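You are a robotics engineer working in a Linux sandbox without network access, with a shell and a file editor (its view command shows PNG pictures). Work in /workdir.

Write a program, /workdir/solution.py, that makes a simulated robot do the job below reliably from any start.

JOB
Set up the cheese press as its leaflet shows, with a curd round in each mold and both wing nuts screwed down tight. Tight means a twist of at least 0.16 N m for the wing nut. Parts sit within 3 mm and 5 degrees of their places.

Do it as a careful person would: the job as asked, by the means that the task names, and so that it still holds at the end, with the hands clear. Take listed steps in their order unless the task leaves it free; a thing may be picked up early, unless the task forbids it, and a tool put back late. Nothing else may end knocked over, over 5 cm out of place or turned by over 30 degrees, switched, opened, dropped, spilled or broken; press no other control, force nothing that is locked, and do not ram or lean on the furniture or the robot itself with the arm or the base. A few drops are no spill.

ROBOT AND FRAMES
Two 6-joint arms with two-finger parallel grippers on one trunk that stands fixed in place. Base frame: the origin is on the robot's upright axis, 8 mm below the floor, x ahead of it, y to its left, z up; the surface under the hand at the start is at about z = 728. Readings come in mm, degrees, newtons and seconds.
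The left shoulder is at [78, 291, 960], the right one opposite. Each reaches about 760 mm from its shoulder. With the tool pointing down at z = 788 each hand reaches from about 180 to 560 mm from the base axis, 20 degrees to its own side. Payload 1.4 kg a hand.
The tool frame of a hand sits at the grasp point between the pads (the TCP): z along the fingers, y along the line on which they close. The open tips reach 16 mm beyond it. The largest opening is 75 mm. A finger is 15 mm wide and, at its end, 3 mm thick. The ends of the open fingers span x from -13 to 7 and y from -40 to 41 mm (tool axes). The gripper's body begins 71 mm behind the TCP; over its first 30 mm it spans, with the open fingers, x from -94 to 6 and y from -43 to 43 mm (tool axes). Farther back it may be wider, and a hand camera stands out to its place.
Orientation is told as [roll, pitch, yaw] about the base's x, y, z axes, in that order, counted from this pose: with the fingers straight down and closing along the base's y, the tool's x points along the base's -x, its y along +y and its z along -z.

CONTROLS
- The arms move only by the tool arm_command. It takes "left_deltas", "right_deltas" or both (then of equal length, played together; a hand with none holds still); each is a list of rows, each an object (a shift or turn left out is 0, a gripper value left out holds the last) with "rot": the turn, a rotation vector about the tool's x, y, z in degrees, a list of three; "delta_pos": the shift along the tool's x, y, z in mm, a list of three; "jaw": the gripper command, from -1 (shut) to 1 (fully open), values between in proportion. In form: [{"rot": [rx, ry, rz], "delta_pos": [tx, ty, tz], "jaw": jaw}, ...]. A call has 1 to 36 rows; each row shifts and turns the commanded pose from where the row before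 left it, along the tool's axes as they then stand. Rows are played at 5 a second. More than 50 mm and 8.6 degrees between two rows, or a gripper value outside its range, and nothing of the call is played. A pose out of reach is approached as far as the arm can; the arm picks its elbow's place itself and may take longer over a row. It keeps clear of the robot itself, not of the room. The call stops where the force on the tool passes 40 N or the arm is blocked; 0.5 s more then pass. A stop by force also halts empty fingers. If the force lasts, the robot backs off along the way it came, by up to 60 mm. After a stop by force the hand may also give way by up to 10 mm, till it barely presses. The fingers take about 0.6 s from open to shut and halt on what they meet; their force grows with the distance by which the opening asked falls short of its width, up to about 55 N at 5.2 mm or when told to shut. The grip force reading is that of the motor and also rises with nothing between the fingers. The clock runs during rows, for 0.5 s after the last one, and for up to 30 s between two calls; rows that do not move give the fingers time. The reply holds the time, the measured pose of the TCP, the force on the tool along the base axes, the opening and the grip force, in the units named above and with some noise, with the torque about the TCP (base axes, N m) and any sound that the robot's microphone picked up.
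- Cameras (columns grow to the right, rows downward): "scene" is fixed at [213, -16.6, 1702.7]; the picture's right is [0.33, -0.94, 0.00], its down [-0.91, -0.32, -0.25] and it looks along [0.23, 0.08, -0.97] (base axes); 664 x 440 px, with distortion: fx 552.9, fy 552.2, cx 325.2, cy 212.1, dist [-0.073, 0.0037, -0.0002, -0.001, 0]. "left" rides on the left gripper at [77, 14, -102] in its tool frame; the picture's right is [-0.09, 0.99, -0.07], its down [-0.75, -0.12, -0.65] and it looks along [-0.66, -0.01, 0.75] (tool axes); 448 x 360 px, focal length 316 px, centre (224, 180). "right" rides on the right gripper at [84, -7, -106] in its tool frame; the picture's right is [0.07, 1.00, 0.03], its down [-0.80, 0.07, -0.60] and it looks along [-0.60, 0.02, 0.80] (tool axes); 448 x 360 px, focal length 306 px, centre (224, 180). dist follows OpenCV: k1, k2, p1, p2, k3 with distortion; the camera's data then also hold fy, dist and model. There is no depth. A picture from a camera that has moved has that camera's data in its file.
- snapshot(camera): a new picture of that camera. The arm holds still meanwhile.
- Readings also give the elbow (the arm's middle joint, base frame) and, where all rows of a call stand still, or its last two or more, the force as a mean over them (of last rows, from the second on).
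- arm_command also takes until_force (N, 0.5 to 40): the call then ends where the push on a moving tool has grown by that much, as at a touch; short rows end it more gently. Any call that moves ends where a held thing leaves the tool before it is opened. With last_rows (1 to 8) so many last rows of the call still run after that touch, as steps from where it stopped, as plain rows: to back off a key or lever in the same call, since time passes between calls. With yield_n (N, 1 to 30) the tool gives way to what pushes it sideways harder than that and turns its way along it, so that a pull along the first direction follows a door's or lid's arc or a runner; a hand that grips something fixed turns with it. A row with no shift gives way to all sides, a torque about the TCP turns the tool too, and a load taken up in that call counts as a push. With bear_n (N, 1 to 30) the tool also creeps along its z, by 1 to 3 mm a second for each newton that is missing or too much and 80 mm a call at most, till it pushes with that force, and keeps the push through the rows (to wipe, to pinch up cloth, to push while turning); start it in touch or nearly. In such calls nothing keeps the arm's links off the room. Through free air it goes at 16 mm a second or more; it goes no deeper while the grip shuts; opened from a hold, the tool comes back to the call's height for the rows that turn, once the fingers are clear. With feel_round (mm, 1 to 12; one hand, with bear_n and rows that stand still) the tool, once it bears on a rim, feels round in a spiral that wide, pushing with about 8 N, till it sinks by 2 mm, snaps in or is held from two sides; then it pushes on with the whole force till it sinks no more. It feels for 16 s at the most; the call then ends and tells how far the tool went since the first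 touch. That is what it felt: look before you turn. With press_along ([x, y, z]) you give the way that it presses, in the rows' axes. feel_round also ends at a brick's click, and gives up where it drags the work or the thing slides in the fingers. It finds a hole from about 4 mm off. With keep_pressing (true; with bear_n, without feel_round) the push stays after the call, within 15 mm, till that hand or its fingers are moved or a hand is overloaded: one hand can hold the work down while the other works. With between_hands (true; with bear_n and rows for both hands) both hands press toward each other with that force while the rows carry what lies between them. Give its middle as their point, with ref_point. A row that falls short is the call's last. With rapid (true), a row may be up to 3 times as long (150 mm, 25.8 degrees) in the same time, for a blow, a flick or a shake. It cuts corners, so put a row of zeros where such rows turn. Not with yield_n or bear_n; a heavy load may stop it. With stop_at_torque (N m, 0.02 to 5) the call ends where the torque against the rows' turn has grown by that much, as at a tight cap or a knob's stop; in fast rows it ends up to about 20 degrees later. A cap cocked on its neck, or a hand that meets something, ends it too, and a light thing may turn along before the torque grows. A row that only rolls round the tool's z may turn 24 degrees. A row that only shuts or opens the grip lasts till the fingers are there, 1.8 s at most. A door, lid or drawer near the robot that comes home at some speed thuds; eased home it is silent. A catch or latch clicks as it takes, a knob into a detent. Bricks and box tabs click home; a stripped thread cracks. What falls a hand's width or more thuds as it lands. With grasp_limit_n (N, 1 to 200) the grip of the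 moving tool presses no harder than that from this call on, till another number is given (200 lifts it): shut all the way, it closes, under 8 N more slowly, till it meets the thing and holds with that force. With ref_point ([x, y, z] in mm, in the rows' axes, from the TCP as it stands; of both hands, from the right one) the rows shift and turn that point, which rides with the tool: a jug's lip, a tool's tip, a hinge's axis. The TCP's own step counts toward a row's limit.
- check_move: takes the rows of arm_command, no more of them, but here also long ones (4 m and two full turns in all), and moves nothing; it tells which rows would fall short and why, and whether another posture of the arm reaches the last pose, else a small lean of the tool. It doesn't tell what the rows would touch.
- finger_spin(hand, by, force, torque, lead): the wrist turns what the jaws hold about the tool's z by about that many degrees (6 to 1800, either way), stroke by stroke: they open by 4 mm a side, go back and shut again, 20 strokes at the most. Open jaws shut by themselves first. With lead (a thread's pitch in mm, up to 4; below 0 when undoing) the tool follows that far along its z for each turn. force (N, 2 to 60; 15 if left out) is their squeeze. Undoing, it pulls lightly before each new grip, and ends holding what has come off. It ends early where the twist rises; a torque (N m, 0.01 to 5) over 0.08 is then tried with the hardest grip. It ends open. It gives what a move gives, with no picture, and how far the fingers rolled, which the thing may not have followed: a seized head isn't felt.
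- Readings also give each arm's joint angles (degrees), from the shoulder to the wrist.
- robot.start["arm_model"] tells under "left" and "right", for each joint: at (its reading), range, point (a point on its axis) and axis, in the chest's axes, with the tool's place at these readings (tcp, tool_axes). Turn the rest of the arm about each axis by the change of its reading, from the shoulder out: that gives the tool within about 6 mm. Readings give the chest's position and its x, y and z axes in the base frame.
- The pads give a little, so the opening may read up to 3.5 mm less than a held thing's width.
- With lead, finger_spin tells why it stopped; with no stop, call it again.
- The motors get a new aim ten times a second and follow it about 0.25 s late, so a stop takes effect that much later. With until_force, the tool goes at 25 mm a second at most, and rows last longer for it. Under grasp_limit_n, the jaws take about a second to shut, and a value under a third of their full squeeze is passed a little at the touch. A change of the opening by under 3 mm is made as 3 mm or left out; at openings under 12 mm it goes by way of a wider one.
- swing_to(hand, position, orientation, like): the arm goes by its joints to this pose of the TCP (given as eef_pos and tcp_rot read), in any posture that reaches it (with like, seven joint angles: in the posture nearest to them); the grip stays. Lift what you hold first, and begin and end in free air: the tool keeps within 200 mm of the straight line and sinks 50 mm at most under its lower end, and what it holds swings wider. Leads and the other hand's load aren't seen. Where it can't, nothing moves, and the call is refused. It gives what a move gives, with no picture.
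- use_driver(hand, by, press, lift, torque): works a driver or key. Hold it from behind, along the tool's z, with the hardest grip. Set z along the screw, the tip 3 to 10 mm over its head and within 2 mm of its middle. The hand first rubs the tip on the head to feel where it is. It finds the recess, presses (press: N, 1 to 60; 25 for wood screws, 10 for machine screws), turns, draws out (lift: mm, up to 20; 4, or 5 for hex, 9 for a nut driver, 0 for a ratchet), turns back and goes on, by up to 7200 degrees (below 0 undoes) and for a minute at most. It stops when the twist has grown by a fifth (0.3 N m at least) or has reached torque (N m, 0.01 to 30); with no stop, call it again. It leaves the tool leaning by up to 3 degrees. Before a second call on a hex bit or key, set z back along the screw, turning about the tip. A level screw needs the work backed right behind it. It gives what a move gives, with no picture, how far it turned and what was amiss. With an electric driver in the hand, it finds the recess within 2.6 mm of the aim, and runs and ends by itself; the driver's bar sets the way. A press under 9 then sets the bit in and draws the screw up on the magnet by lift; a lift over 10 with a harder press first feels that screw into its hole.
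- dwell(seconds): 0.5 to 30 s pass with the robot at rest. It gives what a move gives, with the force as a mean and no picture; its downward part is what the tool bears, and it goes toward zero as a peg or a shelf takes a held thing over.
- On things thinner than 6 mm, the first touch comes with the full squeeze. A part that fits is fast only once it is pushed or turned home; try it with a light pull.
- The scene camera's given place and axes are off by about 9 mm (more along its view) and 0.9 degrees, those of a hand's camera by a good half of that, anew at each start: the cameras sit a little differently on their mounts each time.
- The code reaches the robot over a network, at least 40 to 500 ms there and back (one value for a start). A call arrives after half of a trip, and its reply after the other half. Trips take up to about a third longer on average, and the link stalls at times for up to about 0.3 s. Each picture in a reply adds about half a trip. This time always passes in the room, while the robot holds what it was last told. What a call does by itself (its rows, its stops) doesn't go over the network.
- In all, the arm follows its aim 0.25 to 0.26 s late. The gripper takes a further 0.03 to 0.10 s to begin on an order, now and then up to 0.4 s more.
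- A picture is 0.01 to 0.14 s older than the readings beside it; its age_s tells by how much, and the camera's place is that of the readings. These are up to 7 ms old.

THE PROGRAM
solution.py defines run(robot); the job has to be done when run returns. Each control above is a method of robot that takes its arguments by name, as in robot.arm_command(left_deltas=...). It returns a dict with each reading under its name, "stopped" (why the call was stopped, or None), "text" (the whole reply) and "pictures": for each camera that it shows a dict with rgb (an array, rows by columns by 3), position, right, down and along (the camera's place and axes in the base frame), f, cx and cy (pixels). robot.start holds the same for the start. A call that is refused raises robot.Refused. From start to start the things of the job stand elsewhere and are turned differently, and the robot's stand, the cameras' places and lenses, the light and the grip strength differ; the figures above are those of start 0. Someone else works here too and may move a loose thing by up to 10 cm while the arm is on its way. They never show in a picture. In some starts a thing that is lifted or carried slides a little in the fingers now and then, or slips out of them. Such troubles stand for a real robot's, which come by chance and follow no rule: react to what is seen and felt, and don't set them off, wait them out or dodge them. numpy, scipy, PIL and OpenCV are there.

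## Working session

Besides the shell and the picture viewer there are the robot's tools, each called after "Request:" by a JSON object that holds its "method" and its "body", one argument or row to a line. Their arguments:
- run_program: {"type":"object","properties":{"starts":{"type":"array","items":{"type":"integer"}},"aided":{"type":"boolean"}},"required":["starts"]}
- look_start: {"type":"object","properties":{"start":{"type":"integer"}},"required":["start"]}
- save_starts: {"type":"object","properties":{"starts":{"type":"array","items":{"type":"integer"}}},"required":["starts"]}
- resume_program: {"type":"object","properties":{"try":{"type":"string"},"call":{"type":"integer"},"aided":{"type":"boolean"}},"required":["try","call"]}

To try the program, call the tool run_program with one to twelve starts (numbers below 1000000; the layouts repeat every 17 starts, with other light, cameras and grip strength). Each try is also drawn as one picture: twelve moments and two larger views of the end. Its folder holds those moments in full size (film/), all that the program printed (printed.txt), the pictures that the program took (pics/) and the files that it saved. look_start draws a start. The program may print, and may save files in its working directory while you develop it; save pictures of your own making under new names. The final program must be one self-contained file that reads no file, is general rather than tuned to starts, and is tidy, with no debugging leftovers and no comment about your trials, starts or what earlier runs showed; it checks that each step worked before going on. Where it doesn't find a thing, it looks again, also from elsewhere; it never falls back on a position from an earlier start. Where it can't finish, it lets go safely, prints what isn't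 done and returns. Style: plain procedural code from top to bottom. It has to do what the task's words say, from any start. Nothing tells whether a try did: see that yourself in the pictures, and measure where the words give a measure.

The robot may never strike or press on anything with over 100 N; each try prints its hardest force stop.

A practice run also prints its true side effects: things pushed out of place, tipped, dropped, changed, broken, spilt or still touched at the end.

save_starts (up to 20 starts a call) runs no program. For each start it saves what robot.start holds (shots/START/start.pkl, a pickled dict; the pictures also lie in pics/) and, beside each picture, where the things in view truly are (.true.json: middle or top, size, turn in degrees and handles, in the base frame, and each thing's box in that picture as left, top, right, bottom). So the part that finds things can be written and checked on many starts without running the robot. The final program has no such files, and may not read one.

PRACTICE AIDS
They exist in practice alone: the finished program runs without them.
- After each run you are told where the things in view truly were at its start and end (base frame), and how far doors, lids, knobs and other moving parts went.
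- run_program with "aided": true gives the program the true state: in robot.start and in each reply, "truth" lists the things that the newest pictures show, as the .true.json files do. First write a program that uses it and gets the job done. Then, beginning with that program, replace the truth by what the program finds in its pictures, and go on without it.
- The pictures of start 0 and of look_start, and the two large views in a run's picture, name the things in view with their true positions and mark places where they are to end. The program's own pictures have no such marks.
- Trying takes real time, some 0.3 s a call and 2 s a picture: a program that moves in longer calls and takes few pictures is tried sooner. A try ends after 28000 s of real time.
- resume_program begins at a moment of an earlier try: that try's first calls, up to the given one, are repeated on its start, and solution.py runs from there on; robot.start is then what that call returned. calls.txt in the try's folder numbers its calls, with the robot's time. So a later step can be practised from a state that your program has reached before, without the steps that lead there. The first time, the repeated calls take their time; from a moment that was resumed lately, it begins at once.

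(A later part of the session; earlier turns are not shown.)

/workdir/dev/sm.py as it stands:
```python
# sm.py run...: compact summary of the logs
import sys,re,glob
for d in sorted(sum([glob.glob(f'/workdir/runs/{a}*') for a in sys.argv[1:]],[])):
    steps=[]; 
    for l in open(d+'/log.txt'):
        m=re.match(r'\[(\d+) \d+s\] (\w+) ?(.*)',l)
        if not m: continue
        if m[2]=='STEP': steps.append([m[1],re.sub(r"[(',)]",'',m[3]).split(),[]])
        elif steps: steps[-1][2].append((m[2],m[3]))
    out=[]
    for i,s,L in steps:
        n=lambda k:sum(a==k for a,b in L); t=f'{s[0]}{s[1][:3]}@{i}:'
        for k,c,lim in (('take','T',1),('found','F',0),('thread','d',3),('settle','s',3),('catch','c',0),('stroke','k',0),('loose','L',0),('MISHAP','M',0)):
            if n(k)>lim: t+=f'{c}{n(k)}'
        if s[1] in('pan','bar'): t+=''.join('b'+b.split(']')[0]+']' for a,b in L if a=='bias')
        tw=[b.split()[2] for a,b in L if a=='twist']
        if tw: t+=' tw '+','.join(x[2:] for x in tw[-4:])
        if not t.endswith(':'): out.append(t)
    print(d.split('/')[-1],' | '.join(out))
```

Request:
{"method": "run_program", "body": {
  "starts": [205,206,207,209,210,212],
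  "aided": true
}}

```text
start 205: the program ran to its end; ended at 1901 s after 1131 calls; force stops 0; side effects: none; picture: runs/045_start205/film.png
truly, at the start (base frame, mm): press base middle [633.0, 58.0, 814.0], turned 93.0 degrees; drip pan middle [421.0, 92.0, 737.0], turned 119.0 degrees; pressure bar middle [313.0, 103.0, 722.0], turned 82.0 degrees; curd round middle [489.0, 288.0, 745.0], turned 19.0 degrees; cheese mold middle [659.0, 312.0, 756.0], turned -86.0 degrees; wooden follower middle [443.0, 237.0, 747.0], turned 173.0 degrees; blue spring middle [540.0, 211.0, 739.0], turned -131.0 degrees; thick washer middle [355.0, 293.0, 731.0], turned -126.0 degrees; curd round middle [476.0, -37.0, 745.0], turned 34.0 degrees; cheese mold middle [700.0, -142.0, 750.0], turned 134.0 degrees; wooden follower middle [595.0, -185.0, 747.0], turned 151.0 degrees; blue spring middle [380.0, -75.0, 739.0], turned -93.0 degrees; thick washer middle [393.0, -144.0, 731.0], turned 29.0 degrees; wing nut middle [587.0, 229.0, 735.0], turned -176.0 degrees; wing nut middle [433.0, -166.0, 737.0], turned 98.0 degrees; blue work board middle [509.0, 82.0, 720.0], turned -88.0 degrees
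truly, at the end (base frame, mm): press base middle [398.0, -3.0, 814.0], turned 90.0 degrees; drip pan middle [397.0, -3.0, 765.0], turned 90.0 degrees; pressure bar middle [398.0, -2.0, 849.0], turned 91.0 degrees; cheese mold middle [397.0, 31.0, 787.0], turned -59.0 degrees; wooden follower middle [397.0, 31.0, 820.0], turned 131.0 degrees; blue spring middle [398.0, -88.0, 871.0], turned -172.0 degrees; thick washer middle [397.0, 84.0, 888.0], turned 173.0 degrees; cheese mold middle [398.0, -37.0, 787.0], turned -134.0 degrees; wooden follower middle [399.0, -37.0, 820.0], turned -120.0 degrees; blue spring middle [397.0, 84.0, 871.0], turned 106.0 degrees; thick washer middle [398.0, -89.0, 888.0], turned -14.0 degrees; wing nut middle [398.0, -89.0, 903.0], turned 118.0 degrees; wing nut middle [398.0, 84.0, 903.0], turned 76.0 degrees; pepper shaker middle [386.0, -456.0, 743.0], turned 179.0 degrees; door lever middle [-33.0, 659.0, 1014.0], turned to -0.0 degrees (shut 0.0, open 40.0); jam pot lid middle [365.0, -526.0, 728.0], turned -136.0 degrees
truly, parts that move: door lever turns from 0 (shut) to 40 (open) degrees: -0 at the start, -0 to -0 on the way, -0 at the end
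Mishap at step 8: the follower slid in the fingers.
The press is set up and both wing nuts are tight.
real 2691 s, robot 2312 s

start 206: the program ran to its end; ended at 1922 s after 1116 calls; force stops 0; side effects: none; picture: runs/045_start206/film.png
truly, at the start (base frame, mm): press base middle [624.0, 31.0, 818.0], turned -101.0 degrees; drip pan middle [474.0, 53.0, 743.0], turned 63.0 degrees; pressure bar middle [335.0, 87.0, 741.0], turned 90.0 degrees; curd round middle [476.0, 211.0, 751.0], turned 88.0 degrees; cheese mold middle [715.0, 268.0, 755.0], turned -83.0 degrees; wooden follower middle [562.0, 274.0, 753.0], turned 20.0 degrees; blue spring middle [649.0, 155.0, 745.0], turned 147.0 degrees; thick washer middle [464.0, 284.0, 737.0], turned 26.0 degrees; curd round middle [517.0, -168.0, 751.0], turned -72.0 degrees; cheese mold middle [640.0, -132.0, 761.0], turned -76.0 degrees; wooden follower middle [465.0, -137.0, 753.0], turned 100.0 degrees; blue spring middle [413.0, -80.0, 745.0], turned -16.0 degrees; thick washer middle [346.0, -76.0, 737.0], turned -166.0 degrees; wing nut middle [435.0, 155.0, 741.0], turned -22.0 degrees; wing nut middle [345.0, -159.0, 741.0], turned 132.0 degrees; blue work board middle [500.0, 47.0, 727.0], turned -94.0 degrees
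truly, at the end (base frame, mm): press base middle [396.0, -19.0, 818.0], turned -107.0 degrees; drip pan middle [396.0, -20.0, 770.0], turned 74.0 degrees; pressure bar middle [396.0, -20.0, 851.0], turned 73.0 degrees; cheese mold middle [404.0, 11.0, 792.0], turned -69.0 degrees; wooden follower middle [405.0, 11.0, 823.0], turned -116.0 degrees; blue spring middle [373.0, -98.0, 872.0], turned 96.0 degrees; thick washer middle [419.0, 60.0, 889.0], turned 23.0 degrees; cheese mold middle [386.0, -51.0, 792.0], turned -171.0 degrees; wooden follower middle [385.0, -51.0, 823.0], turned 114.0 degrees; blue spring middle [420.0, 60.0, 872.0], turned -145.0 degrees; thick washer middle [372.0, -99.0, 889.0], turned 130.0 degrees; wing nut middle [373.0, -99.0, 903.0], turned 85.0 degrees; wing nut middle [420.0, 60.0, 903.0], turned 23.0 degrees; pepper shaker middle [281.0, -450.0, 750.0], turned -151.0 degrees; napkin middle [384.0, -328.0, 741.0], its own corners [[478.0, -253.0, 755.0], [306.0, -257.0, 726.0], [303.0, -367.0, 726.0], [467.0, -364.0, 727.0]], 25% lying open; jam pot lid middle [294.0, -513.0, 736.0], turned -138.0 degrees
truly, parts that move: door lever turns from 0 (shut) to 40 (open) degrees: -0 at the start, -0 to -0 on the way, -0 at the end
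The press is set up and both wing nuts are tight.
real 2851 s, robot 2509 s

start 207: the program ran to its end; ended at 2169 s after 1218 calls; force stops 0; side effects: none; picture: runs/045_start207/film.png
truly, at the start (base frame, mm): press base middle [504.0, 45.0, 818.0], turned -68.0 degrees; drip pan middle [330.0, 30.0, 744.0], turned 92.0 degrees; pressure bar middle [256.0, 52.0, 742.0], turned 93.0 degrees; curd round middle [277.0, 253.0, 752.0], turned 2.0 degrees; cheese mold middle [554.0, 217.0, 756.0], turned -12.0 degrees; wooden follower middle [300.0, -128.0, 754.0], turned 52.0 degrees; blue spring middle [181.0, -24.0, 730.0], turned -83.0 degrees; thick washer middle [171.0, 233.0, 727.0], turned -32.0 degrees; curd round middle [399.0, 189.0, 752.0], turned 73.0 degrees; cheese mold middle [524.0, -192.0, 762.0], turned -99.0 degrees; wooden follower middle [184.0, -112.0, 747.0], turned 87.0 degrees; blue spring middle [262.0, -102.0, 746.0], turned -92.0 degrees; thick washer middle [267.0, -171.0, 738.0], turned -131.0 degrees; wing nut middle [543.0, 284.0, 730.0], turned -102.0 degrees; wing nut middle [302.0, -180.0, 742.0], turned 94.0 degrees; blue work board middle [367.0, 48.0, 728.0], turned -88.0 degrees
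truly, at the end (base frame, mm): press base middle [366.0, 7.0, 818.0], turned -106.0 degrees; drip pan middle [365.0, 7.0, 771.0], turned 73.0 degrees; pressure bar middle [366.0, 7.0, 852.0], turned 74.0 degrees; cheese mold middle [375.0, 38.0, 792.0], turned 33.0 degrees; wooden follower middle [376.0, 38.0, 823.0], turned 138.0 degrees; blue spring middle [342.0, -73.0, 873.0], turned -76.0 degrees; thick washer middle [342.0, -73.0, 889.0], turned 130.0 degrees; cheese mold middle [356.0, -25.0, 792.0], turned -114.0 degrees; wooden follower middle [357.0, -24.0, 823.0], turned -127.0 degrees; blue spring middle [389.0, 86.0, 873.0], turned -67.0 degrees; thick washer middle [389.0, 87.0, 889.0], turned 11.0 degrees; wing nut middle [342.0, -72.0, 903.0], turned -99.0 degrees; wing nut middle [389.0, 87.0, 903.0], turned -27.0 degrees; napkin middle [294.0, -336.0, 743.0], its own corners [[360.0, -265.0, 727.0], [203.0, -277.0, 738.0], [253.0, -408.0, 727.0], [383.0, -416.0, 730.0]], 26% lying open; pepper shaker middle [218.0, -494.0, 752.0], turned 179.0 degrees; bread basket middle [293.0, -338.0, 739.0], turned -88.0 degrees
   [272 460s] arm_command right joints allow a turn about the tool's z of: [60.0, -180.0] | stopped in row 5 (right hand): the held thing left the tool; the commanded pose is now the measured one
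Mishap at step 6: the mold slipped out of the fingers.
   [580 979s] arm_command left hand out of reach, approached as far as the arm can: row 15 (row 15: the arm would meet the robot's body; short by 14.0 mm and 2.0 degrees) | left joints allow a turn about the tool's z of: [0.0, -10.0]
REFUSED swing_to it found no way there; nothing moved
   [583 981s] arm_command left hand out of reach, approached as far as the arm can: row 1 (row 1: the arm would meet the robot's body; short by 12.0 mm and 1.0 degrees) | left joints allow a turn about the tool's z of: [0.0, -10.0]
   [586 983s] arm_command left hand out of reach, approached as far as the arm can: row 1 (row 1: the arm would meet the robot's body; short by 8.0 mm and 1.0 degrees) | left joints allow a turn about the tool's z of: [0.0, -10.0]
   [589 986s] arm_command left hand out of reach, approached as far as the arm can: row 1 (row 1: the arm would meet the robot's body; short by 12.0 mm and 3.0 degrees) | left joints allow a turn about the tool's z of: [0.0, -10.0]
Mishap at step 13: no hand gets at a washer.
   [693 1199s] arm_command left hand out of reach, approached as far as the arm can: row 9 (row 9: the arm would meet the robot's body; short by 12.0 mm and 2.0 degrees) | left joints allow a turn about the tool's z of: [0.0, 0.0]
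REFUSED swing_to it found no way there; nothing moved
The press is set up and both wing nuts are tight.
real 3004 s, robot 2502 s

start 209: the program ran to its end; ended at 1759 s after 952 calls; force stops 0; side effects: none; picture: runs/045_start209/film.png
truly, at the start (base frame, mm): press base middle [629.0, 26.0, 824.0], turned -171.0 degrees; drip pan middle [435.0, -60.0, 751.0], turned -92.0 degrees; pressure bar middle [383.0, -29.0, 749.0], turned 88.0 degrees; curd round middle [497.0, 137.0, 758.0], turned -93.0 degrees; cheese mold middle [613.0, -85.0, 769.0], turned -87.0 degrees; wooden follower middle [484.0, 220.0, 760.0], turned -36.0 degrees; blue spring middle [354.0, 210.0, 753.0], turned -28.0 degrees; thick washer middle [420.0, 165.0, 745.0], turned -162.0 degrees; curd round middle [561.0, -248.0, 758.0], turned 158.0 degrees; cheese mold middle [640.0, -241.0, 769.0], turned -2.0 degrees; wooden follower middle [536.0, -121.0, 760.0], turned -75.0 degrees; blue spring middle [379.0, -152.0, 753.0], turned 149.0 degrees; thick washer middle [394.0, -204.0, 745.0], turned -40.0 degrees; wing nut middle [301.0, 183.0, 736.0], turned -26.0 degrees; wing nut middle [423.0, -240.0, 750.0], turned 118.0 degrees; blue work board middle [494.0, -19.0, 734.0], turned -88.0 degrees
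truly, at the end (base frame, mm): press base middle [399.0, 5.0, 825.0], turned -111.0 degrees; drip pan middle [400.0, 4.0, 777.0], turned 69.0 degrees; pressure bar middle [398.0, 4.0, 859.0], turned 69.0 degrees; cheese mold middle [411.0, 37.0, 799.0], turned -64.0 degrees; wooden follower middle [412.0, 37.0, 830.0], turned -67.0 degrees; blue spring middle [430.0, 82.0, 880.0], turned 55.0 degrees; thick washer middle [429.0, 82.0, 896.0], turned -106.0 degrees; cheese mold middle [388.0, -26.0, 799.0], turned -71.0 degrees; wooden follower middle [386.0, -26.0, 830.0], turned 112.0 degrees; blue spring middle [369.0, -73.0, 880.0], turned -75.0 degrees; thick washer middle [370.0, -74.0, 896.0], turned 115.0 degrees; wing nut middle [369.0, -73.0, 911.0], turned 15.0 degrees; wing nut middle [429.0, 83.0, 911.0], turned 143.0 degrees; door lever middle [-43.0, 562.0, 1029.0], turned to -0.0 degrees (shut 0.0, open 40.0); folded red t-shirt middle [414.0, 380.0, 759.0], turned -87.0 degrees; napkin middle [414.0, -404.0, 748.0], its own corners [[488.0, -343.0, 734.0], [335.0, -331.0, 733.0], [370.0, -476.0, 733.0], [498.0, -484.0, 745.0]], 25% lying open
truly, parts that move: door lever turns from 0 (shut) to 40 (open) degrees: -0 at the start, -0 to -0 on the way, -0 at the end
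The press is set up and both wing nuts are tight.
real 2546 s, robot 2225 s

start 210: the program ran to its end; ended at 1941 s after 1136 calls; force stops 0; side effects: none; picture: runs/045_start210/film.png
truly, at the start (base frame, mm): press base middle [570.0, -97.0, 819.0], turned -176.0 degrees; drip pan middle [364.0, -27.0, 744.0], turned 79.0 degrees; pressure bar middle [242.0, -35.0, 742.0], turned -85.0 degrees; curd round middle [620.0, 33.0, 743.0], turned -90.0 degrees; cheese mold middle [511.0, 101.0, 762.0], turned 1.0 degrees; wooden follower middle [221.0, 142.0, 747.0], turned -85.0 degrees; blue spring middle [410.0, 87.0, 746.0], turned 112.0 degrees; thick washer middle [368.0, 191.0, 737.0], turned -75.0 degrees; curd round middle [211.0, -182.0, 745.0], turned 84.0 degrees; cheese mold middle [515.0, -237.0, 762.0], turned 138.0 degrees; wooden follower middle [378.0, -229.0, 754.0], turned 109.0 degrees; blue spring middle [307.0, -166.0, 746.0], turned 0.0 degrees; thick washer middle [316.0, -231.0, 737.0], turned 56.0 degrees; wing nut middle [445.0, 20.0, 741.0], turned -94.0 degrees; wing nut middle [305.0, -284.0, 743.0], turned -107.0 degrees; folded red t-shirt middle [356.0, 367.0, 751.0], turned -91.0 degrees
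truly, at the end (base frame, mm): press base middle [333.0, 24.0, 821.0], turned 89.0 degrees; drip pan middle [333.0, 24.0, 771.0], turned 89.0 degrees; pressure bar middle [332.0, 25.0, 856.0], turned -91.0 degrees; cheese mold middle [332.0, 59.0, 794.0], turned 64.0 degrees; wooden follower middle [333.0, 59.0, 826.0], turned -173.0 degrees; blue spring middle [334.0, 112.0, 878.0], turned 38.0 degrees; thick washer middle [334.0, 111.0, 895.0], turned -145.0 degrees; cheese mold middle [331.0, -10.0, 794.0], turned -114.0 degrees; wooden follower middle [331.0, -10.0, 826.0], turned 133.0 degrees; blue spring middle [332.0, -63.0, 878.0], turned 119.0 degrees; thick washer middle [331.0, -62.0, 895.0], turned 12.0 degrees; wing nut middle [335.0, 111.0, 910.0], turned -30.0 degrees; wing nut middle [332.0, -62.0, 910.0], turned -50.0 degrees; folded red t-shirt middle [352.0, 374.0, 751.0], turned -92.0 degrees; napkin middle [294.0, -416.0, 739.0], its own corners [[391.0, -343.0, 746.0], [214.0, -350.0, 725.0], [240.0, -466.0, 725.0], [382.0, -461.0, 740.0]], 26% lying open; bread basket middle [297.0, -416.0, 737.0], turned -93.0 degrees
Mishap at step 3: the curd slipped out of the fingers.
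Mishap at step 4: the curd does not come down.
The press is set up and both wing nuts are tight.
real 2998 s, robot 2559 s

start 212: the program ran to its end; ended at 1821 s after 1219 calls; force stops 0; side effects: none; picture: runs/045_start212/film.png
truly, at the start (base frame, mm): press base middle [536.0, -27.0, 820.0], turned -107.0 degrees; drip pan middle [396.0, -33.0, 743.0], turned -98.0 degrees; pressure bar middle [297.0, -18.0, 741.0], turned 90.0 degrees; curd round middle [485.0, -245.0, 751.0], turned 45.0 degrees; cheese mold middle [559.0, 173.0, 762.0], turned -12.0 degrees; wooden follower middle [384.0, 110.0, 753.0], turned 99.0 degrees; blue spring middle [424.0, 259.0, 745.0], turned 107.0 degrees; thick washer middle [235.0, 257.0, 726.0], turned 74.0 degrees; curd round middle [363.0, -261.0, 751.0], turned 90.0 degrees; cheese mold middle [599.0, -220.0, 756.0], turned -147.0 degrees; wooden follower middle [378.0, 203.0, 753.0], turned -111.0 degrees; blue spring middle [307.0, -174.0, 745.0], turned 148.0 degrees; thick washer middle [297.0, -206.0, 737.0], turned -135.0 degrees; wing nut middle [304.0, 111.0, 741.0], turned -97.0 degrees; wing nut middle [306.0, -262.0, 743.0], turned -124.0 degrees; blue work board middle [414.0, -10.0, 727.0], turned -92.0 degrees
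truly, at the end (base frame, mm): press base middle [383.0, -13.0, 820.0], turned -93.0 degrees; drip pan middle [384.0, -13.0, 771.0], turned -92.0 degrees; pressure bar middle [384.0, -14.0, 855.0], turned 87.0 degrees; cheese mold middle [385.0, 22.0, 793.0], turned -134.0 degrees; wooden follower middle [385.0, 21.0, 826.0], turned 100.0 degrees; blue spring middle [389.0, 73.0, 877.0], turned 4.0 degrees; thick washer middle [388.0, 74.0, 894.0], turned 96.0 degrees; cheese mold middle [381.0, -47.0, 793.0], turned 134.0 degrees; wooden follower middle [381.0, -48.0, 826.0], turned -68.0 degrees; blue spring middle [381.0, -100.0, 877.0], turned -132.0 degrees; thick washer middle [380.0, -99.0, 894.0], turned -141.0 degrees; wing nut middle [388.0, 74.0, 909.0], turned -30.0 degrees; wing nut middle [379.0, -99.0, 909.0], turned 112.0 degrees; napkin middle [309.0, -391.0, 740.0], its own corners [[379.0, -314.0, 744.0], [229.0, -307.0, 726.0], [259.0, -445.0, 726.0], [397.0, -456.0, 741.0]], 25% lying open; folded red t-shirt middle [362.0, 394.0, 752.0], turned -91.0 degrees; bread basket middle [311.0, -389.0, 738.0], turned -92.0 degrees
The press is set up and both wing nuts are tight.
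real 2800 s, robot 2456 s
```

```bash
cd /workdir/dev; python final.py; wc -l /workdir/solution.py; head -60 /workdir/solution.py; ls /workdir
```

```text
undefined set() long 0
2360 lines
2360 /workdir/solution.py
"""Sets up the cheese press: pan, curds, molds, followers, bar, springs, washers, wing nuts.

Lengths are in mm, angles in degrees; poses are 4 x 4 matrices in the robot's base frame.
"""
import itertools

import cv2
import numpy as np
from numpy.linalg import inv, norm
from scipy import ndimage
from scipy.linalg import block_diag
from scipy.spatial.distance import cdist

# ---------------------------------------------------------------- geometry

X, Y, Z = np.eye(3)
DOWN = np.diag([-1.0, 1.0, -1.0])


def turn(vector):
    return cv2.Rodrigues(np.radians(np.asarray(vector, float)))[0]


def turn_of(rotation):
    return np.degrees(cv2.Rodrigues(np.ascontiguousarray(rotation))[0].ravel())


def frame(place=(0, 0, 0), rotation=np.eye(3)):
    pose = np.eye(4)
    pose[:3, :3], pose[:3, 3] = rotation, place
    return pose


def carry(pose, points):
    return points @ np.swapaxes(pose[..., :3, :3], -1, -2) + pose[..., None, :3, 3]


def point(pose, local):
    return pose[:3, :3] @ local + pose[:3, 3]


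def unit(vectors):
    return vectors / np.maximum(norm(vectors, axis=-1, keepdims=True), 1e-9)


def cross(a, b):
    return a[..., [1, 2, 0]] * b[..., [2, 0, 1]] - a[..., [2, 0, 1]] * b[..., [1, 2, 0]]


def dot(a, b):
    return np.einsum('...i,...i->...', a, b)


def heading(vector):
    return np.degrees(np.arctan2(vector[1], vector[0]))


def tilt(pose):
    return np.degrees(np.arccos(np.clip(pose[2, 2], -1, 1)))

dev
pics
runs
shots
solution.py
src
src_026
src_027
src_029b
src_035
src_038
src_039
src_043
src_044
start0
```

```bash
cd /workdir/dev; ls ../runs | tail -20; python sm.py 045 | tail -40; grep -n "washer" ../runs/045_start207/printed.txt | head -40 | cut -c1-220
```

```text
042_start145
042_start179
043_start184
043_start185
043_start187
043_start191
043_start194
043_start196
044_start197
044_start200
044_start203
044_start204
044_start211
044_start213
045_start205
045_start206
045_start207
045_start209
045_start210
045_start212
045_start205 1bas@54:T4 | 2pan@142:d5b[-0.36 -0.31 -0.11] | 3cur@192:s5 | 4cur@231:s5 | 6mol@303:T2 | 8fol@392:L1M1 | 10bar@540:b[1.6 -0.2 -0.3] | 15nut@704:T2c1 | 16nut@758:k11 tw 12,29,35,34 | 17nut@915:T2c1 | 18nut@988:k11 tw 23,30,34,32
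045_start206 1bas@54:T5 | 2pan@171:b[0.35 -0.46 0.34] | 4cur@244:s8 | 9bar@423:d5b[0.3 -1.3 0.3] | 10spr@472:d5 | 11spr@521:d6 | 12was@574:d5 | 14nut@654:T2c1 | 15nut@725:k12 tw 21,26,36,36 | 16nut@888:T2c1 | 17nut@951:k12 tw 19,24,35,33
045_start207 1bas@54:T3 | 2pan@124:b[-0.37 -0.39 0.35] | 4cur@191:s5 | 6mol@263:L1M1 | 8fol@368:s4 | 10bar@443:b[-0.41 -0.47 -0.10] | 12spr@512:s5 | 13was@560:T3F2L1M1 | 15was@691:d10 | 16nut@763:T2c1 | 17nut@834:k11 tw 22,28,35,35 | 18nut@998:T3F1c1 | 19nut@1082:k11 tw 24,31,36,32
045_start209 1bas@54:T3 | 2pan@125:d6b[-0.05 0.23 0.60] | 3cur@181:s4 | 6mol@278:s4 | 9bar@408:b[-0.34 -0.11 0.13] | 14nut@567:T2c1 | 15nut@619:k10 tw 02,24,29,33 | 16nut@749:T2c1 | 17nut@817:k10 tw 24,31,33,33
045_start210 1bas@54:T2 | 2pan@100:d4b[0.05 0.44 0.15] | 3cur@147:L1M1 | 4cur@224:L1M1 | 6cur@338:T2 | 10fol@478:s6 | 11bar@533:b[0.09 0.08 -0.06] | 12spr@570:d4 | 16nut@709:T2c1 | 17nut@775:k12 tw 06,28,30,32 | 18nut@930:T2c1 | 19nut@979:k12 tw 25,27,32,35
045_start212 1bas@54:T3 | 2pan@124:d23b[0.2 -2.2 -0.4] | 4cur@295:s7 | 6mol@382:s6 | 7fol@435:T2F1d4 | 9bar@518:d10b[-0.45 -0.25 -0.11] | 13was@696:d6 | 14nut@744:T2c1 | 15nut@809:k10 tw 13,29,35,44 | 16nut@945:T2s11c4 | 17nut@1060:k11 tw 08,25,29,39
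8:Mishap at step 13: no hand gets at a washer.
```

```bash
cd /workdir; grep -n "#" solution.py | head -80; grep -n "print(" solution.py; grep -n "open(\|truth\|pickle\|imwrite\|import " solution.py
```

```text
14:# ---------------------------------------------------------------- geometry
62:# ---------------------------------------------------------------- the arms' kinematics
74:# What an arm's calibration holds: joint zeros (6), the camera's shift and turn on its bracket
75:# (6), the joints' flex per N m (6) and play (6) under its weight, and its foot's shift (3).
82:# The plate that the arms stand on juts out over the table.
183:# ---------------------------------------------------------------- pictures and calibration
185:# Cross-sections of the finger on the +y side: z, least and most x, y of its pad and of its back.
395:# ---------------------------------------------------------------- the parts' shapes
541:# ---------------------------------------------------------------- fitting shapes to pictures
543:# How many pixels far a fit looks for edges, round by round.
660:# ---------------------------------------------------------------- moving an arm
662:# By how many degrees friction holds each joint back: unloaded, and more for each N m of load.
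813:# ---------------------------------------------------------------- finding the board and the parts
818:# The score from which a fit counts: anywhere, and where the thing is expected.
820:# Turns logarithms of red, green and blue into brightness, redness and yellowness.
883:# Each kind's tone against the board's, and how far it may differ from that.
889:# The ways in which a kind can rest: its rotation, and after what turn about the upright it looks the same.
1051:# ---------------------------------------------------------------- planning ways and grips
1053:# Balls that cover an arm with some room to spare: link, place on it, radius.
1225:# Where each kind is held: place, depth between the fingers, turn of the hand, width, handicap.
1312:# ---------------------------------------------------------------- looking, taking and putting down
1317:# The worth of a grip that will do, and of one that is hardly to be used.
1845:# ---------------------------------------------------------------- setting the parts up
1847:# In the leaflet's order: each kind's distance from the base's middle, the height of its place, and
1848:# the height of the top of what it has to pass over or into on its way there.
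2192:# ---------------------------------------------------------------- the job, and getting over mishaps
1715:def footprint(thing, poses):
1729:    feet = footprint(thing, poses)
2200:        print(f'Mishap: {mishap}.')
2358:        print('Not done: the', ('right ', '', 'left ')[int(np.sign(x)) + 1] + kind)
2360:        print('The press is set up and both wing nuts are tight.')
5:import itertools
7:import cv2
8:import numpy as np
9:from numpy.linalg import inv, norm
10:from scipy import ndimage
11:from scipy.linalg import block_diag
12:from scipy.spatial.distance import cdist
```

```bash
cd /workdir; md5sum solution.py; cp solution.py dev/final_046.py; cp -r src src_046; grep -c "log(" solution.py; tail -30 solution.py
```

```text
0ff9fe8ad60b390e930351c6cce188a6  solution.py
2
        bases = [thing for thing in WORLD['things'] if thing['kind'] == 'base']
        if not bases:
            raise RuntimeError('the base is not to be seen')
        place_base(bases[0])
    elif part_at(place):
        screw_down(part_at(place), place[1])
    else:
        set_up(place)


def work():
    """Takes the steps in their order; after a mishap it clears the hands and looks at everything anew."""
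    mishaps = 0
    for _ in range(3 * len(PLACES)):
        if not succeeds(next_step):
            mishaps += 1
            succeeds(recover)
        if not undone() or mishaps == 10:
            return


def run(robot):
    begin(robot)
    if any(succeeds(first_look, aside) for aside in (0, 6, -6)):
        work()
        clear_hands()
    for kind, x in undone():
        print('Not done: the', ('right ', '', 'left ')[int(np.sign(x)) + 1] + kind)
    if not undone():
        print('The press is set up and both wing nuts are tight.')
```

Request:
{"method": "run_program", "body": {
  "starts": [220,221,222,223,224,225]
}}

```text
start 220: the program ran to its end; ended at 3011 s after 1557 calls; force stops 0; side effects: none; picture: runs/046_start220/film.png
truly, at the start (base frame, mm): press base middle [536.0, 103.0, 824.0], turned -82.0 degrees; drip pan middle [403.0, 121.0, 750.0], turned 86.0 degrees; pressure bar middle [328.0, 103.0, 748.0], turned 85.0 degrees; curd round middle [345.0, 287.0, 757.0], turned -16.0 degrees; cheese mold middle [556.0, 294.0, 768.0], turned -39.0 degrees; wooden follower middle [454.0, 260.0, 759.0], turned -76.0 degrees; blue spring middle [602.0, 201.0, 752.0], turned -82.0 degrees; thick washer middle [464.0, 371.0, 743.0], turned 133.0 degrees; curd round middle [506.0, -170.0, 753.0], turned -73.0 degrees; cheese mold middle [628.0, -94.0, 768.0], turned -36.0 degrees; wooden follower middle [644.0, 137.0, 754.0], turned 119.0 degrees; blue spring middle [347.0, -18.0, 752.0], turned 36.0 degrees; thick washer middle [328.0, -98.0, 743.0], turned 108.0 degrees; wing nut middle [266.0, 233.0, 735.0], turned -50.0 degrees; wing nut middle [359.0, -101.0, 747.0], turned 78.0 degrees; pepper shaker middle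 [316.0, -417.0, 756.0], turned -158.0 degrees
truly, at the end (base frame, mm): press base middle [331.0, 1.0, 824.0], turned -90.0 degrees; drip pan middle [332.0, 2.0, 776.0], turned 90.0 degrees; pressure bar middle [339.0, 219.0, 748.0], turned 135.0 degrees; curd round middle [344.0, -29.0, 795.0], turned -22.0 degrees; cheese mold middle [556.0, 294.0, 768.0], turned -39.0 degrees; wooden follower middle [454.0, 260.0, 759.0], turned -76.0 degrees; blue spring middle [602.0, 201.0, 752.0], turned -82.0 degrees; thick washer middle [464.0, 371.0, 743.0], turned 133.0 degrees; curd round middle [340.0, 47.0, 796.0], turned 162.0 degrees; cheese mold middle [629.0, -94.0, 768.0], turned -36.0 degrees; wooden follower middle [646.0, 137.0, 753.0], turned 120.0 degrees; blue spring middle [389.0, 240.0, 752.0], turned 78.0 degrees; thick washer middle [483.0, -83.0, 743.0], turned -53.0 degrees; wing nut middle [266.0, 233.0, 735.0], turned -50.0 degrees; wing nut middle [434.0, -107.0, 749.0], turned 165.0 degrees; pepper shaker middle [316.0, -417.0, 756.0], turned -158.0 degrees
Mishap: the nut slipped out of the fingers.
Mishap: a curd is not where it was.
Mishap: a curd is not where it was.
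Mishap: the curd slid in the fingers.
Mishap: no hand gets at a curd.
Mishap: a curd is not where it was.
Mishap: a curd is not where it was.
Mishap: the curd did not stay at its place.
Mishap: a curd is not where it was.
Mishap: a curd is not where it was.
Not done: the left curd
Not done: the right curd
Not done: the left mold
Not done: the right mold
Not done: the left follower
Not done: the right follower
Not done: the bar
Not done: the left spring
Not done: the right spring
Not done: the left washer
Not done: the right washer
Not done: the left nut
Not done: the right nut

start 221: the program ran to its end; ended at 1710 s after 959 calls; force stops 0; side effects: none; picture: runs/046_start221/film.png
truly, at the start (base frame, mm): press base middle [468.0, -3.0, 829.0], turned -97.0 degrees; drip pan middle [350.0, 17.0, 752.0], turned 83.0 degrees; pressure bar middle [234.0, -2.0, 750.0], turned -97.0 degrees; curd round middle [386.0, 215.0, 760.0], turned 84.0 degrees; cheese mold middle [575.0, 203.0, 764.0], turned -162.0 degrees; wooden follower middle [567.0, 111.0, 756.0], turned -108.0 degrees; blue spring middle [454.0, 129.0, 754.0], turned 167.0 degrees; thick washer middle [311.0, 205.0, 746.0], turned -27.0 degrees; curd round middle [452.0, -211.0, 760.0], turned -65.0 degrees; cheese mold middle [563.0, -147.0, 766.0], turned -108.0 degrees; wooden follower middle [346.0, -187.0, 762.0], turned -1.0 degrees; blue spring middle [264.0, -142.0, 754.0], turned -14.0 degrees; thick washer middle [285.0, -180.0, 746.0], turned -134.0 degrees; wing nut middle [245.0, 139.0, 750.0], turned -119.0 degrees; wing nut middle [289.0, -242.0, 752.0], turned 33.0 degrees; blue work board middle [376.0, 9.0, 735.0], turned -90.0 degrees
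truly, at the end (base frame, mm): press base middle [326.0, 3.0, 829.0], turned -90.0 degrees; drip pan middle [325.0, 2.0, 779.0], turned 90.0 degrees; pressure bar middle [326.0, 2.0, 863.0], turned -90.0 degrees; cheese mold middle [324.0, 37.0, 802.0], turned -116.0 degrees; wooden follower middle [323.0, 37.0, 834.0], turned -96.0 degrees; blue spring middle [326.0, 87.0, 885.0], turned 158.0 degrees; thick washer middle [325.0, 88.0, 902.0], turned -55.0 degrees; cheese mold middle [325.0, -31.0, 802.0], turned -166.0 degrees; wooden follower middle [325.0, -31.0, 834.0], turned 29.0 degrees; blue spring middle [327.0, -83.0, 885.0], turned 94.0 degrees; thick washer middle [327.0, -84.0, 902.0], turned -112.0 degrees; wing nut middle [325.0, 89.0, 917.0], turned 68.0 degrees; wing nut middle [326.0, -83.0, 917.0], turned -167.0 degrees; napkin middle [280.0, -373.0, 748.0], its own corners [[359.0, -296.0, 773.0], [201.0, -307.0, 742.0], [211.0, -438.0, 733.0], [365.0, -410.0, 739.0]], 24% lying open; folded red t-shirt middle [312.0, 412.0, 760.0], turned -89.0 degrees; bread basket middle [283.0, -373.0, 745.0], turned -90.0 degrees
The press is set up and both wing nuts are tight.

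start 222: the program ran to its end; ended at 1766 s after 1029 calls; force stops 0; side effects: none; picture: runs/046_start222/film.png
truly, at the start (base frame, mm): press base middle [633.0, 58.0, 814.0], turned 93.0 degrees; drip pan middle [421.0, 92.0, 737.0], turned 119.0 degrees; pressure bar middle [313.0, 103.0, 722.0], turned 82.0 degrees; curd round middle [489.0, 288.0, 745.0], turned 19.0 degrees; cheese mold middle [659.0, 312.0, 756.0], turned -86.0 degrees; wooden follower middle [443.0, 237.0, 747.0], turned 173.0 degrees; blue spring middle [540.0, 211.0, 739.0], turned -131.0 degrees; thick washer middle [355.0, 293.0, 731.0], turned -126.0 degrees; curd round middle [476.0, -37.0, 745.0], turned 34.0 degrees; cheese mold middle [700.0, -142.0, 750.0], turned 134.0 degrees; wooden follower middle [595.0, -185.0, 747.0], turned 151.0 degrees; blue spring middle [380.0, -75.0, 739.0], turned -93.0 degrees; thick washer middle [393.0, -144.0, 731.0], turned 29.0 degrees; wing nut middle [587.0, 229.0, 735.0], turned -176.0 degrees; wing nut middle [433.0, -166.0, 737.0], turned 98.0 degrees; pepper shaker middle [386.0, -456.0, 743.0], turned 179.0 degrees
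truly, at the end (base frame, mm): press base middle [398.0, 0.0, 814.0], turned 89.0 degrees; drip pan middle [398.0, 0.0, 765.0], turned 89.0 degrees; pressure bar middle [398.0, -1.0, 849.0], turned 89.0 degrees; cheese mold middle [398.0, 34.0, 787.0], turned -40.0 degrees; wooden follower middle [398.0, 34.0, 820.0], turned 142.0 degrees; blue spring middle [398.0, -86.0, 871.0], turned -171.0 degrees; thick washer middle [399.0, 86.0, 888.0], turned 152.0 degrees; cheese mold middle [398.0, -35.0, 787.0], turned -120.0 degrees; wooden follower middle [399.0, -36.0, 820.0], turned -149.0 degrees; blue spring middle [399.0, 85.0, 871.0], turned 100.0 degrees; thick washer middle [398.0, -87.0, 888.0], turned 117.0 degrees; wing nut middle [397.0, -87.0, 903.0], turned 138.0 degrees; wing nut middle [399.0, 86.0, 903.0], turned 52.0 degrees; pepper shaker middle [386.0, -456.0, 743.0], turned 179.0 degrees; jam pot lid middle [365.0, -526.0, 728.0], turned -136.0 degrees; napkin middle [436.0, -304.0, 733.0], its own corners [[512.0, -229.0, 719.0], [353.0, -249.0, 718.0], [363.0, -342.0, 718.0], [517.0, -365.0, 719.0]], 23% lying open
The press is set up and both wing nuts are tight.

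start 223: the program ran to its end; ended at 2459 s after 1197 calls; force stops 0; side effects: none; picture: runs/046_start223/film.png
truly, at the start (base frame, mm): press base middle [624.0, 31.0, 818.0], turned -101.0 degrees; drip pan middle [474.0, 53.0, 743.0], turned 63.0 degrees; pressure bar middle [335.0, 87.0, 741.0], turned 90.0 degrees; curd round middle [476.0, 211.0, 751.0], turned 88.0 degrees; cheese mold middle [715.0, 268.0, 755.0], turned -83.0 degrees; wooden follower middle [562.0, 274.0, 753.0], turned 20.0 degrees; blue spring middle [649.0, 155.0, 745.0], turned 147.0 degrees; thick washer middle [464.0, 284.0, 737.0], turned 26.0 degrees; curd round middle [517.0, -168.0, 751.0], turned -72.0 degrees; cheese mold middle [640.0, -132.0, 761.0], turned -76.0 degrees; wooden follower middle [465.0, -137.0, 753.0], turned 100.0 degrees; blue spring middle [413.0, -80.0, 745.0], turned -16.0 degrees; thick washer middle [346.0, -76.0, 737.0], turned -166.0 degrees; wing nut middle [435.0, 155.0, 741.0], turned -22.0 degrees; wing nut middle [345.0, -159.0, 741.0], turned 132.0 degrees; pepper shaker middle [281.0, -450.0, 750.0], turned -151.0 degrees
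truly, at the end (base frame, mm): press base middle [377.0, -5.0, 818.0], turned -93.0 degrees; drip pan middle [378.0, -5.0, 770.0], turned 87.0 degrees; pressure bar middle [377.0, -5.0, 851.0], turned 87.0 degrees; cheese mold middle [379.0, 28.0, 792.0], turned -69.0 degrees; wooden follower middle [379.0, 27.0, 823.0], turned -102.0 degrees; blue spring middle [373.0, -87.0, 872.0], turned 111.0 degrees; thick washer middle [382.0, 78.0, 889.0], turned 50.0 degrees; cheese mold middle [375.0, -38.0, 792.0], turned -156.0 degrees; wooden follower middle [376.0, -37.0, 823.0], turned 125.0 degrees; blue spring middle [382.0, 78.0, 872.0], turned -177.0 degrees; thick washer middle [372.0, -88.0, 889.0], turned -145.0 degrees; wing nut middle [373.0, -88.0, 903.0], turned 93.0 degrees; wing nut middle [382.0, 78.0, 903.0], turned 137.0 degrees; pepper shaker middle [281.0, -450.0, 750.0], turned -151.0 degrees; napkin middle [384.0, -328.0, 741.0], its own corners [[478.0, -253.0, 755.0], [306.0, -257.0, 726.0], [303.0, -367.0, 726.0], [467.0, -364.0, 727.0]], 25% lying open; jam pot lid middle [294.0, -513.0, 736.0], turned -138.0 degrees
Mishap: the left arm was stopped: stopped in row 7 (left hand): the held thing left the tool; the commanded pose is now the measured one.
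Mishap: the bar slipped out of the fingers.
The press is set up and both wing nuts are tight.

start 224: the program ran to its end; ended at 1805 s after 1106 calls; force stops 0; side effects: none; picture: runs/046_start224/film.png
truly, at the start (base frame, mm): press base middle [504.0, 45.0, 818.0], turned -68.0 degrees; drip pan middle [330.0, 30.0, 744.0], turned 92.0 degrees; pressure bar middle [256.0, 52.0, 742.0], turned 93.0 degrees; curd round middle [277.0, 253.0, 752.0], turned 2.0 degrees; cheese mold middle [554.0, 217.0, 756.0], turned -12.0 degrees; wooden follower middle [300.0, -128.0, 754.0], turned 52.0 degrees; blue spring middle [181.0, -24.0, 730.0], turned -83.0 degrees; thick washer middle [171.0, 233.0, 727.0], turned -32.0 degrees; curd round middle [399.0, 189.0, 752.0], turned 73.0 degrees; cheese mold middle [524.0, -192.0, 762.0], turned -99.0 degrees; wooden follower middle [184.0, -112.0, 747.0], turned 87.0 degrees; blue spring middle [262.0, -102.0, 746.0], turned -92.0 degrees; thick washer middle [267.0, -171.0, 738.0], turned -131.0 degrees; wing nut middle [543.0, 284.0, 730.0], turned -102.0 degrees; wing nut middle [302.0, -180.0, 742.0], turned 94.0 degrees; blue work board middle [367.0, 48.0, 728.0], turned -88.0 degrees
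truly, at the end (base frame, mm): press base middle [348.0, 12.0, 818.0], turned -95.0 degrees; drip pan middle [348.0, 11.0, 771.0], turned 85.0 degrees; pressure bar middle [348.0, 12.0, 852.0], turned 85.0 degrees; cheese mold middle [350.0, 44.0, 792.0], turned 30.0 degrees; wooden follower middle [345.0, -22.0, 823.0], turned 110.0 degrees; blue spring middle [341.0, -70.0, 873.0], turned 121.0 degrees; thick washer middle [354.0, 94.0, 889.0], turned -2.0 degrees; cheese mold middle [345.0, -21.0, 792.0], turned 32.0 degrees; wooden follower middle [351.0, 44.0, 823.0], turned 64.0 degrees; blue spring middle [354.0, 95.0, 873.0], turned -37.0 degrees; thick washer middle [341.0, -71.0, 889.0], turned -104.0 degrees; wing nut middle [341.0, -71.0, 903.0], turned -85.0 degrees; wing nut middle [355.0, 95.0, 903.0], turned 18.0 degrees; folded red t-shirt middle [283.0, 447.0, 753.0], turned -86.0 degrees; napkin middle [294.0, -336.0, 743.0], its own corners [[360.0, -265.0, 727.0], [203.0, -277.0, 738.0], [253.0, -408.0, 727.0], [383.0, -416.0, 730.0]], 26% lying open; pepper shaker middle [218.0, -494.0, 752.0], turned 179.0 degrees
The press is set up and both wing nuts are tight.

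start 225: the program ran to its end; ended at 1819 s after 1128 calls; force stops 0; side effects: none; picture: runs/046_start225/film.png
truly, at the start (base frame, mm): press base middle [554.0, 124.0, 811.0], turned -95.0 degrees; drip pan middle [399.0, 113.0, 737.0], turned -35.0 degrees; pressure bar middle [295.0, 91.0, 735.0], turned 102.0 degrees; curd round middle [438.0, 349.0, 745.0], turned -106.0 degrees; cheese mold middle [597.0, 301.0, 755.0], turned 9.0 degrees; wooden follower middle [263.0, 240.0, 747.0], turned -21.0 degrees; blue spring middle [348.0, 65.0, 739.0], turned 175.0 degrees; thick washer middle [274.0, 304.0, 731.0], turned 143.0 degrees; curd round middle [413.0, -62.0, 745.0], turned 150.0 degrees; cheese mold middle [662.0, -83.0, 752.0], turned 38.0 degrees; wooden follower middle [652.0, 69.0, 742.0], turned 130.0 degrees; blue spring middle [336.0, -31.0, 739.0], turned 13.0 degrees; thick washer middle [350.0, -89.0, 731.0], turned 15.0 degrees; wing nut middle [333.0, -143.0, 737.0], turned 47.0 degrees; pepper shaker middle [320.0, -430.0, 746.0], turned 147.0 degrees; salt shaker middle [400.0, -435.0, 746.0], turned -172.0 degrees
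truly, at the end (base frame, mm): press base middle [338.0, 23.0, 811.0], turned -102.0 degrees; drip pan middle [338.0, 22.0, 763.0], turned -102.0 degrees; pressure bar middle [339.0, 23.0, 844.0], turned 78.0 degrees; cheese mold middle [345.0, 55.0, 785.0], turned -79.0 degrees; wooden follower middle [346.0, 55.0, 816.0], turned -50.0 degrees; blue spring middle [356.0, 103.0, 864.0], turned -156.0 degrees; thick washer middle [355.0, 102.0, 880.0], turned 147.0 degrees; cheese mold middle [332.0, -11.0, 785.0], turned 64.0 degrees; wooden follower middle [333.0, -11.0, 816.0], turned 104.0 degrees; blue spring middle [322.0, -58.0, 864.0], turned -94.0 degrees; thick washer middle [321.0, -58.0, 880.0], turned -19.0 degrees; wing nut middle [321.0, -58.0, 895.0], turned 173.0 degrees; wing nut middle [355.0, 103.0, 895.0], turned -118.0 degrees; pepper shaker middle [320.0, -430.0, 746.0], turned 147.0 degrees; folded red t-shirt middle [355.0, 493.0, 747.0], turned -84.0 degrees; salt shaker middle [400.0, -435.0, 746.0], turned -172.0 degrees
The press is set up and both wing nuts are tight.
```

```bash
cd /workdir/runs/046_start220; ls; ls film; ls pics | wc -l; ls pics | head -20; cat printed.txt; head -5 calls.txt | cut -c1-250
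```

```text
calls.txt
film
film.png
pics
printed.txt
solution.py
00_0s.png
01_47s.png
02_146s.png
03_237s.png
04_413s.png
05_635s.png
06_991s.png
07_1239s.png
08_1590s.png
09_1959s.png
10_2547s.png
11_3011s.png
1234
000_left.json
000_left.png
000_right.json
000_right.png
000_scene.json
000_scene.png
005_left.json
005_left.png
007_left.json
007_left.png
010_left.json
010_left.png
012_left.json
012_left.png
015_left.json
015_left.png
017_left.json
017_left.png
020_left.json
020_left.png
Mishap: the nut slipped out of the fingers.
Mishap: a curd is not where it was.
Mishap: a curd is not where it was.
Mishap: the curd slid in the fingers.
Mishap: no hand gets at a curd.
Mishap: a curd is not where it was.
Mishap: a curd is not where it was.
Mishap: the curd did not stay at its place.
Mishap: a curd is not where it was.
Mishap: a curd is not where it was.
Not done: the left curd
Not done: the right curd
Not done: the left mold
Not done: the right mold
Not done: the left follower
Not done: the right follower
Not done: the bar
Not done: the left spring
Not done: the right spring
Not done: the left washer
Not done: the right washer
Not done: the left nut
Not done: the right nut
1 1.8 s arm_command
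2 3.7 s arm_command
3 5.4 s arm_command
4 5.5 s snapshot
5 8.7 s arm_command
```

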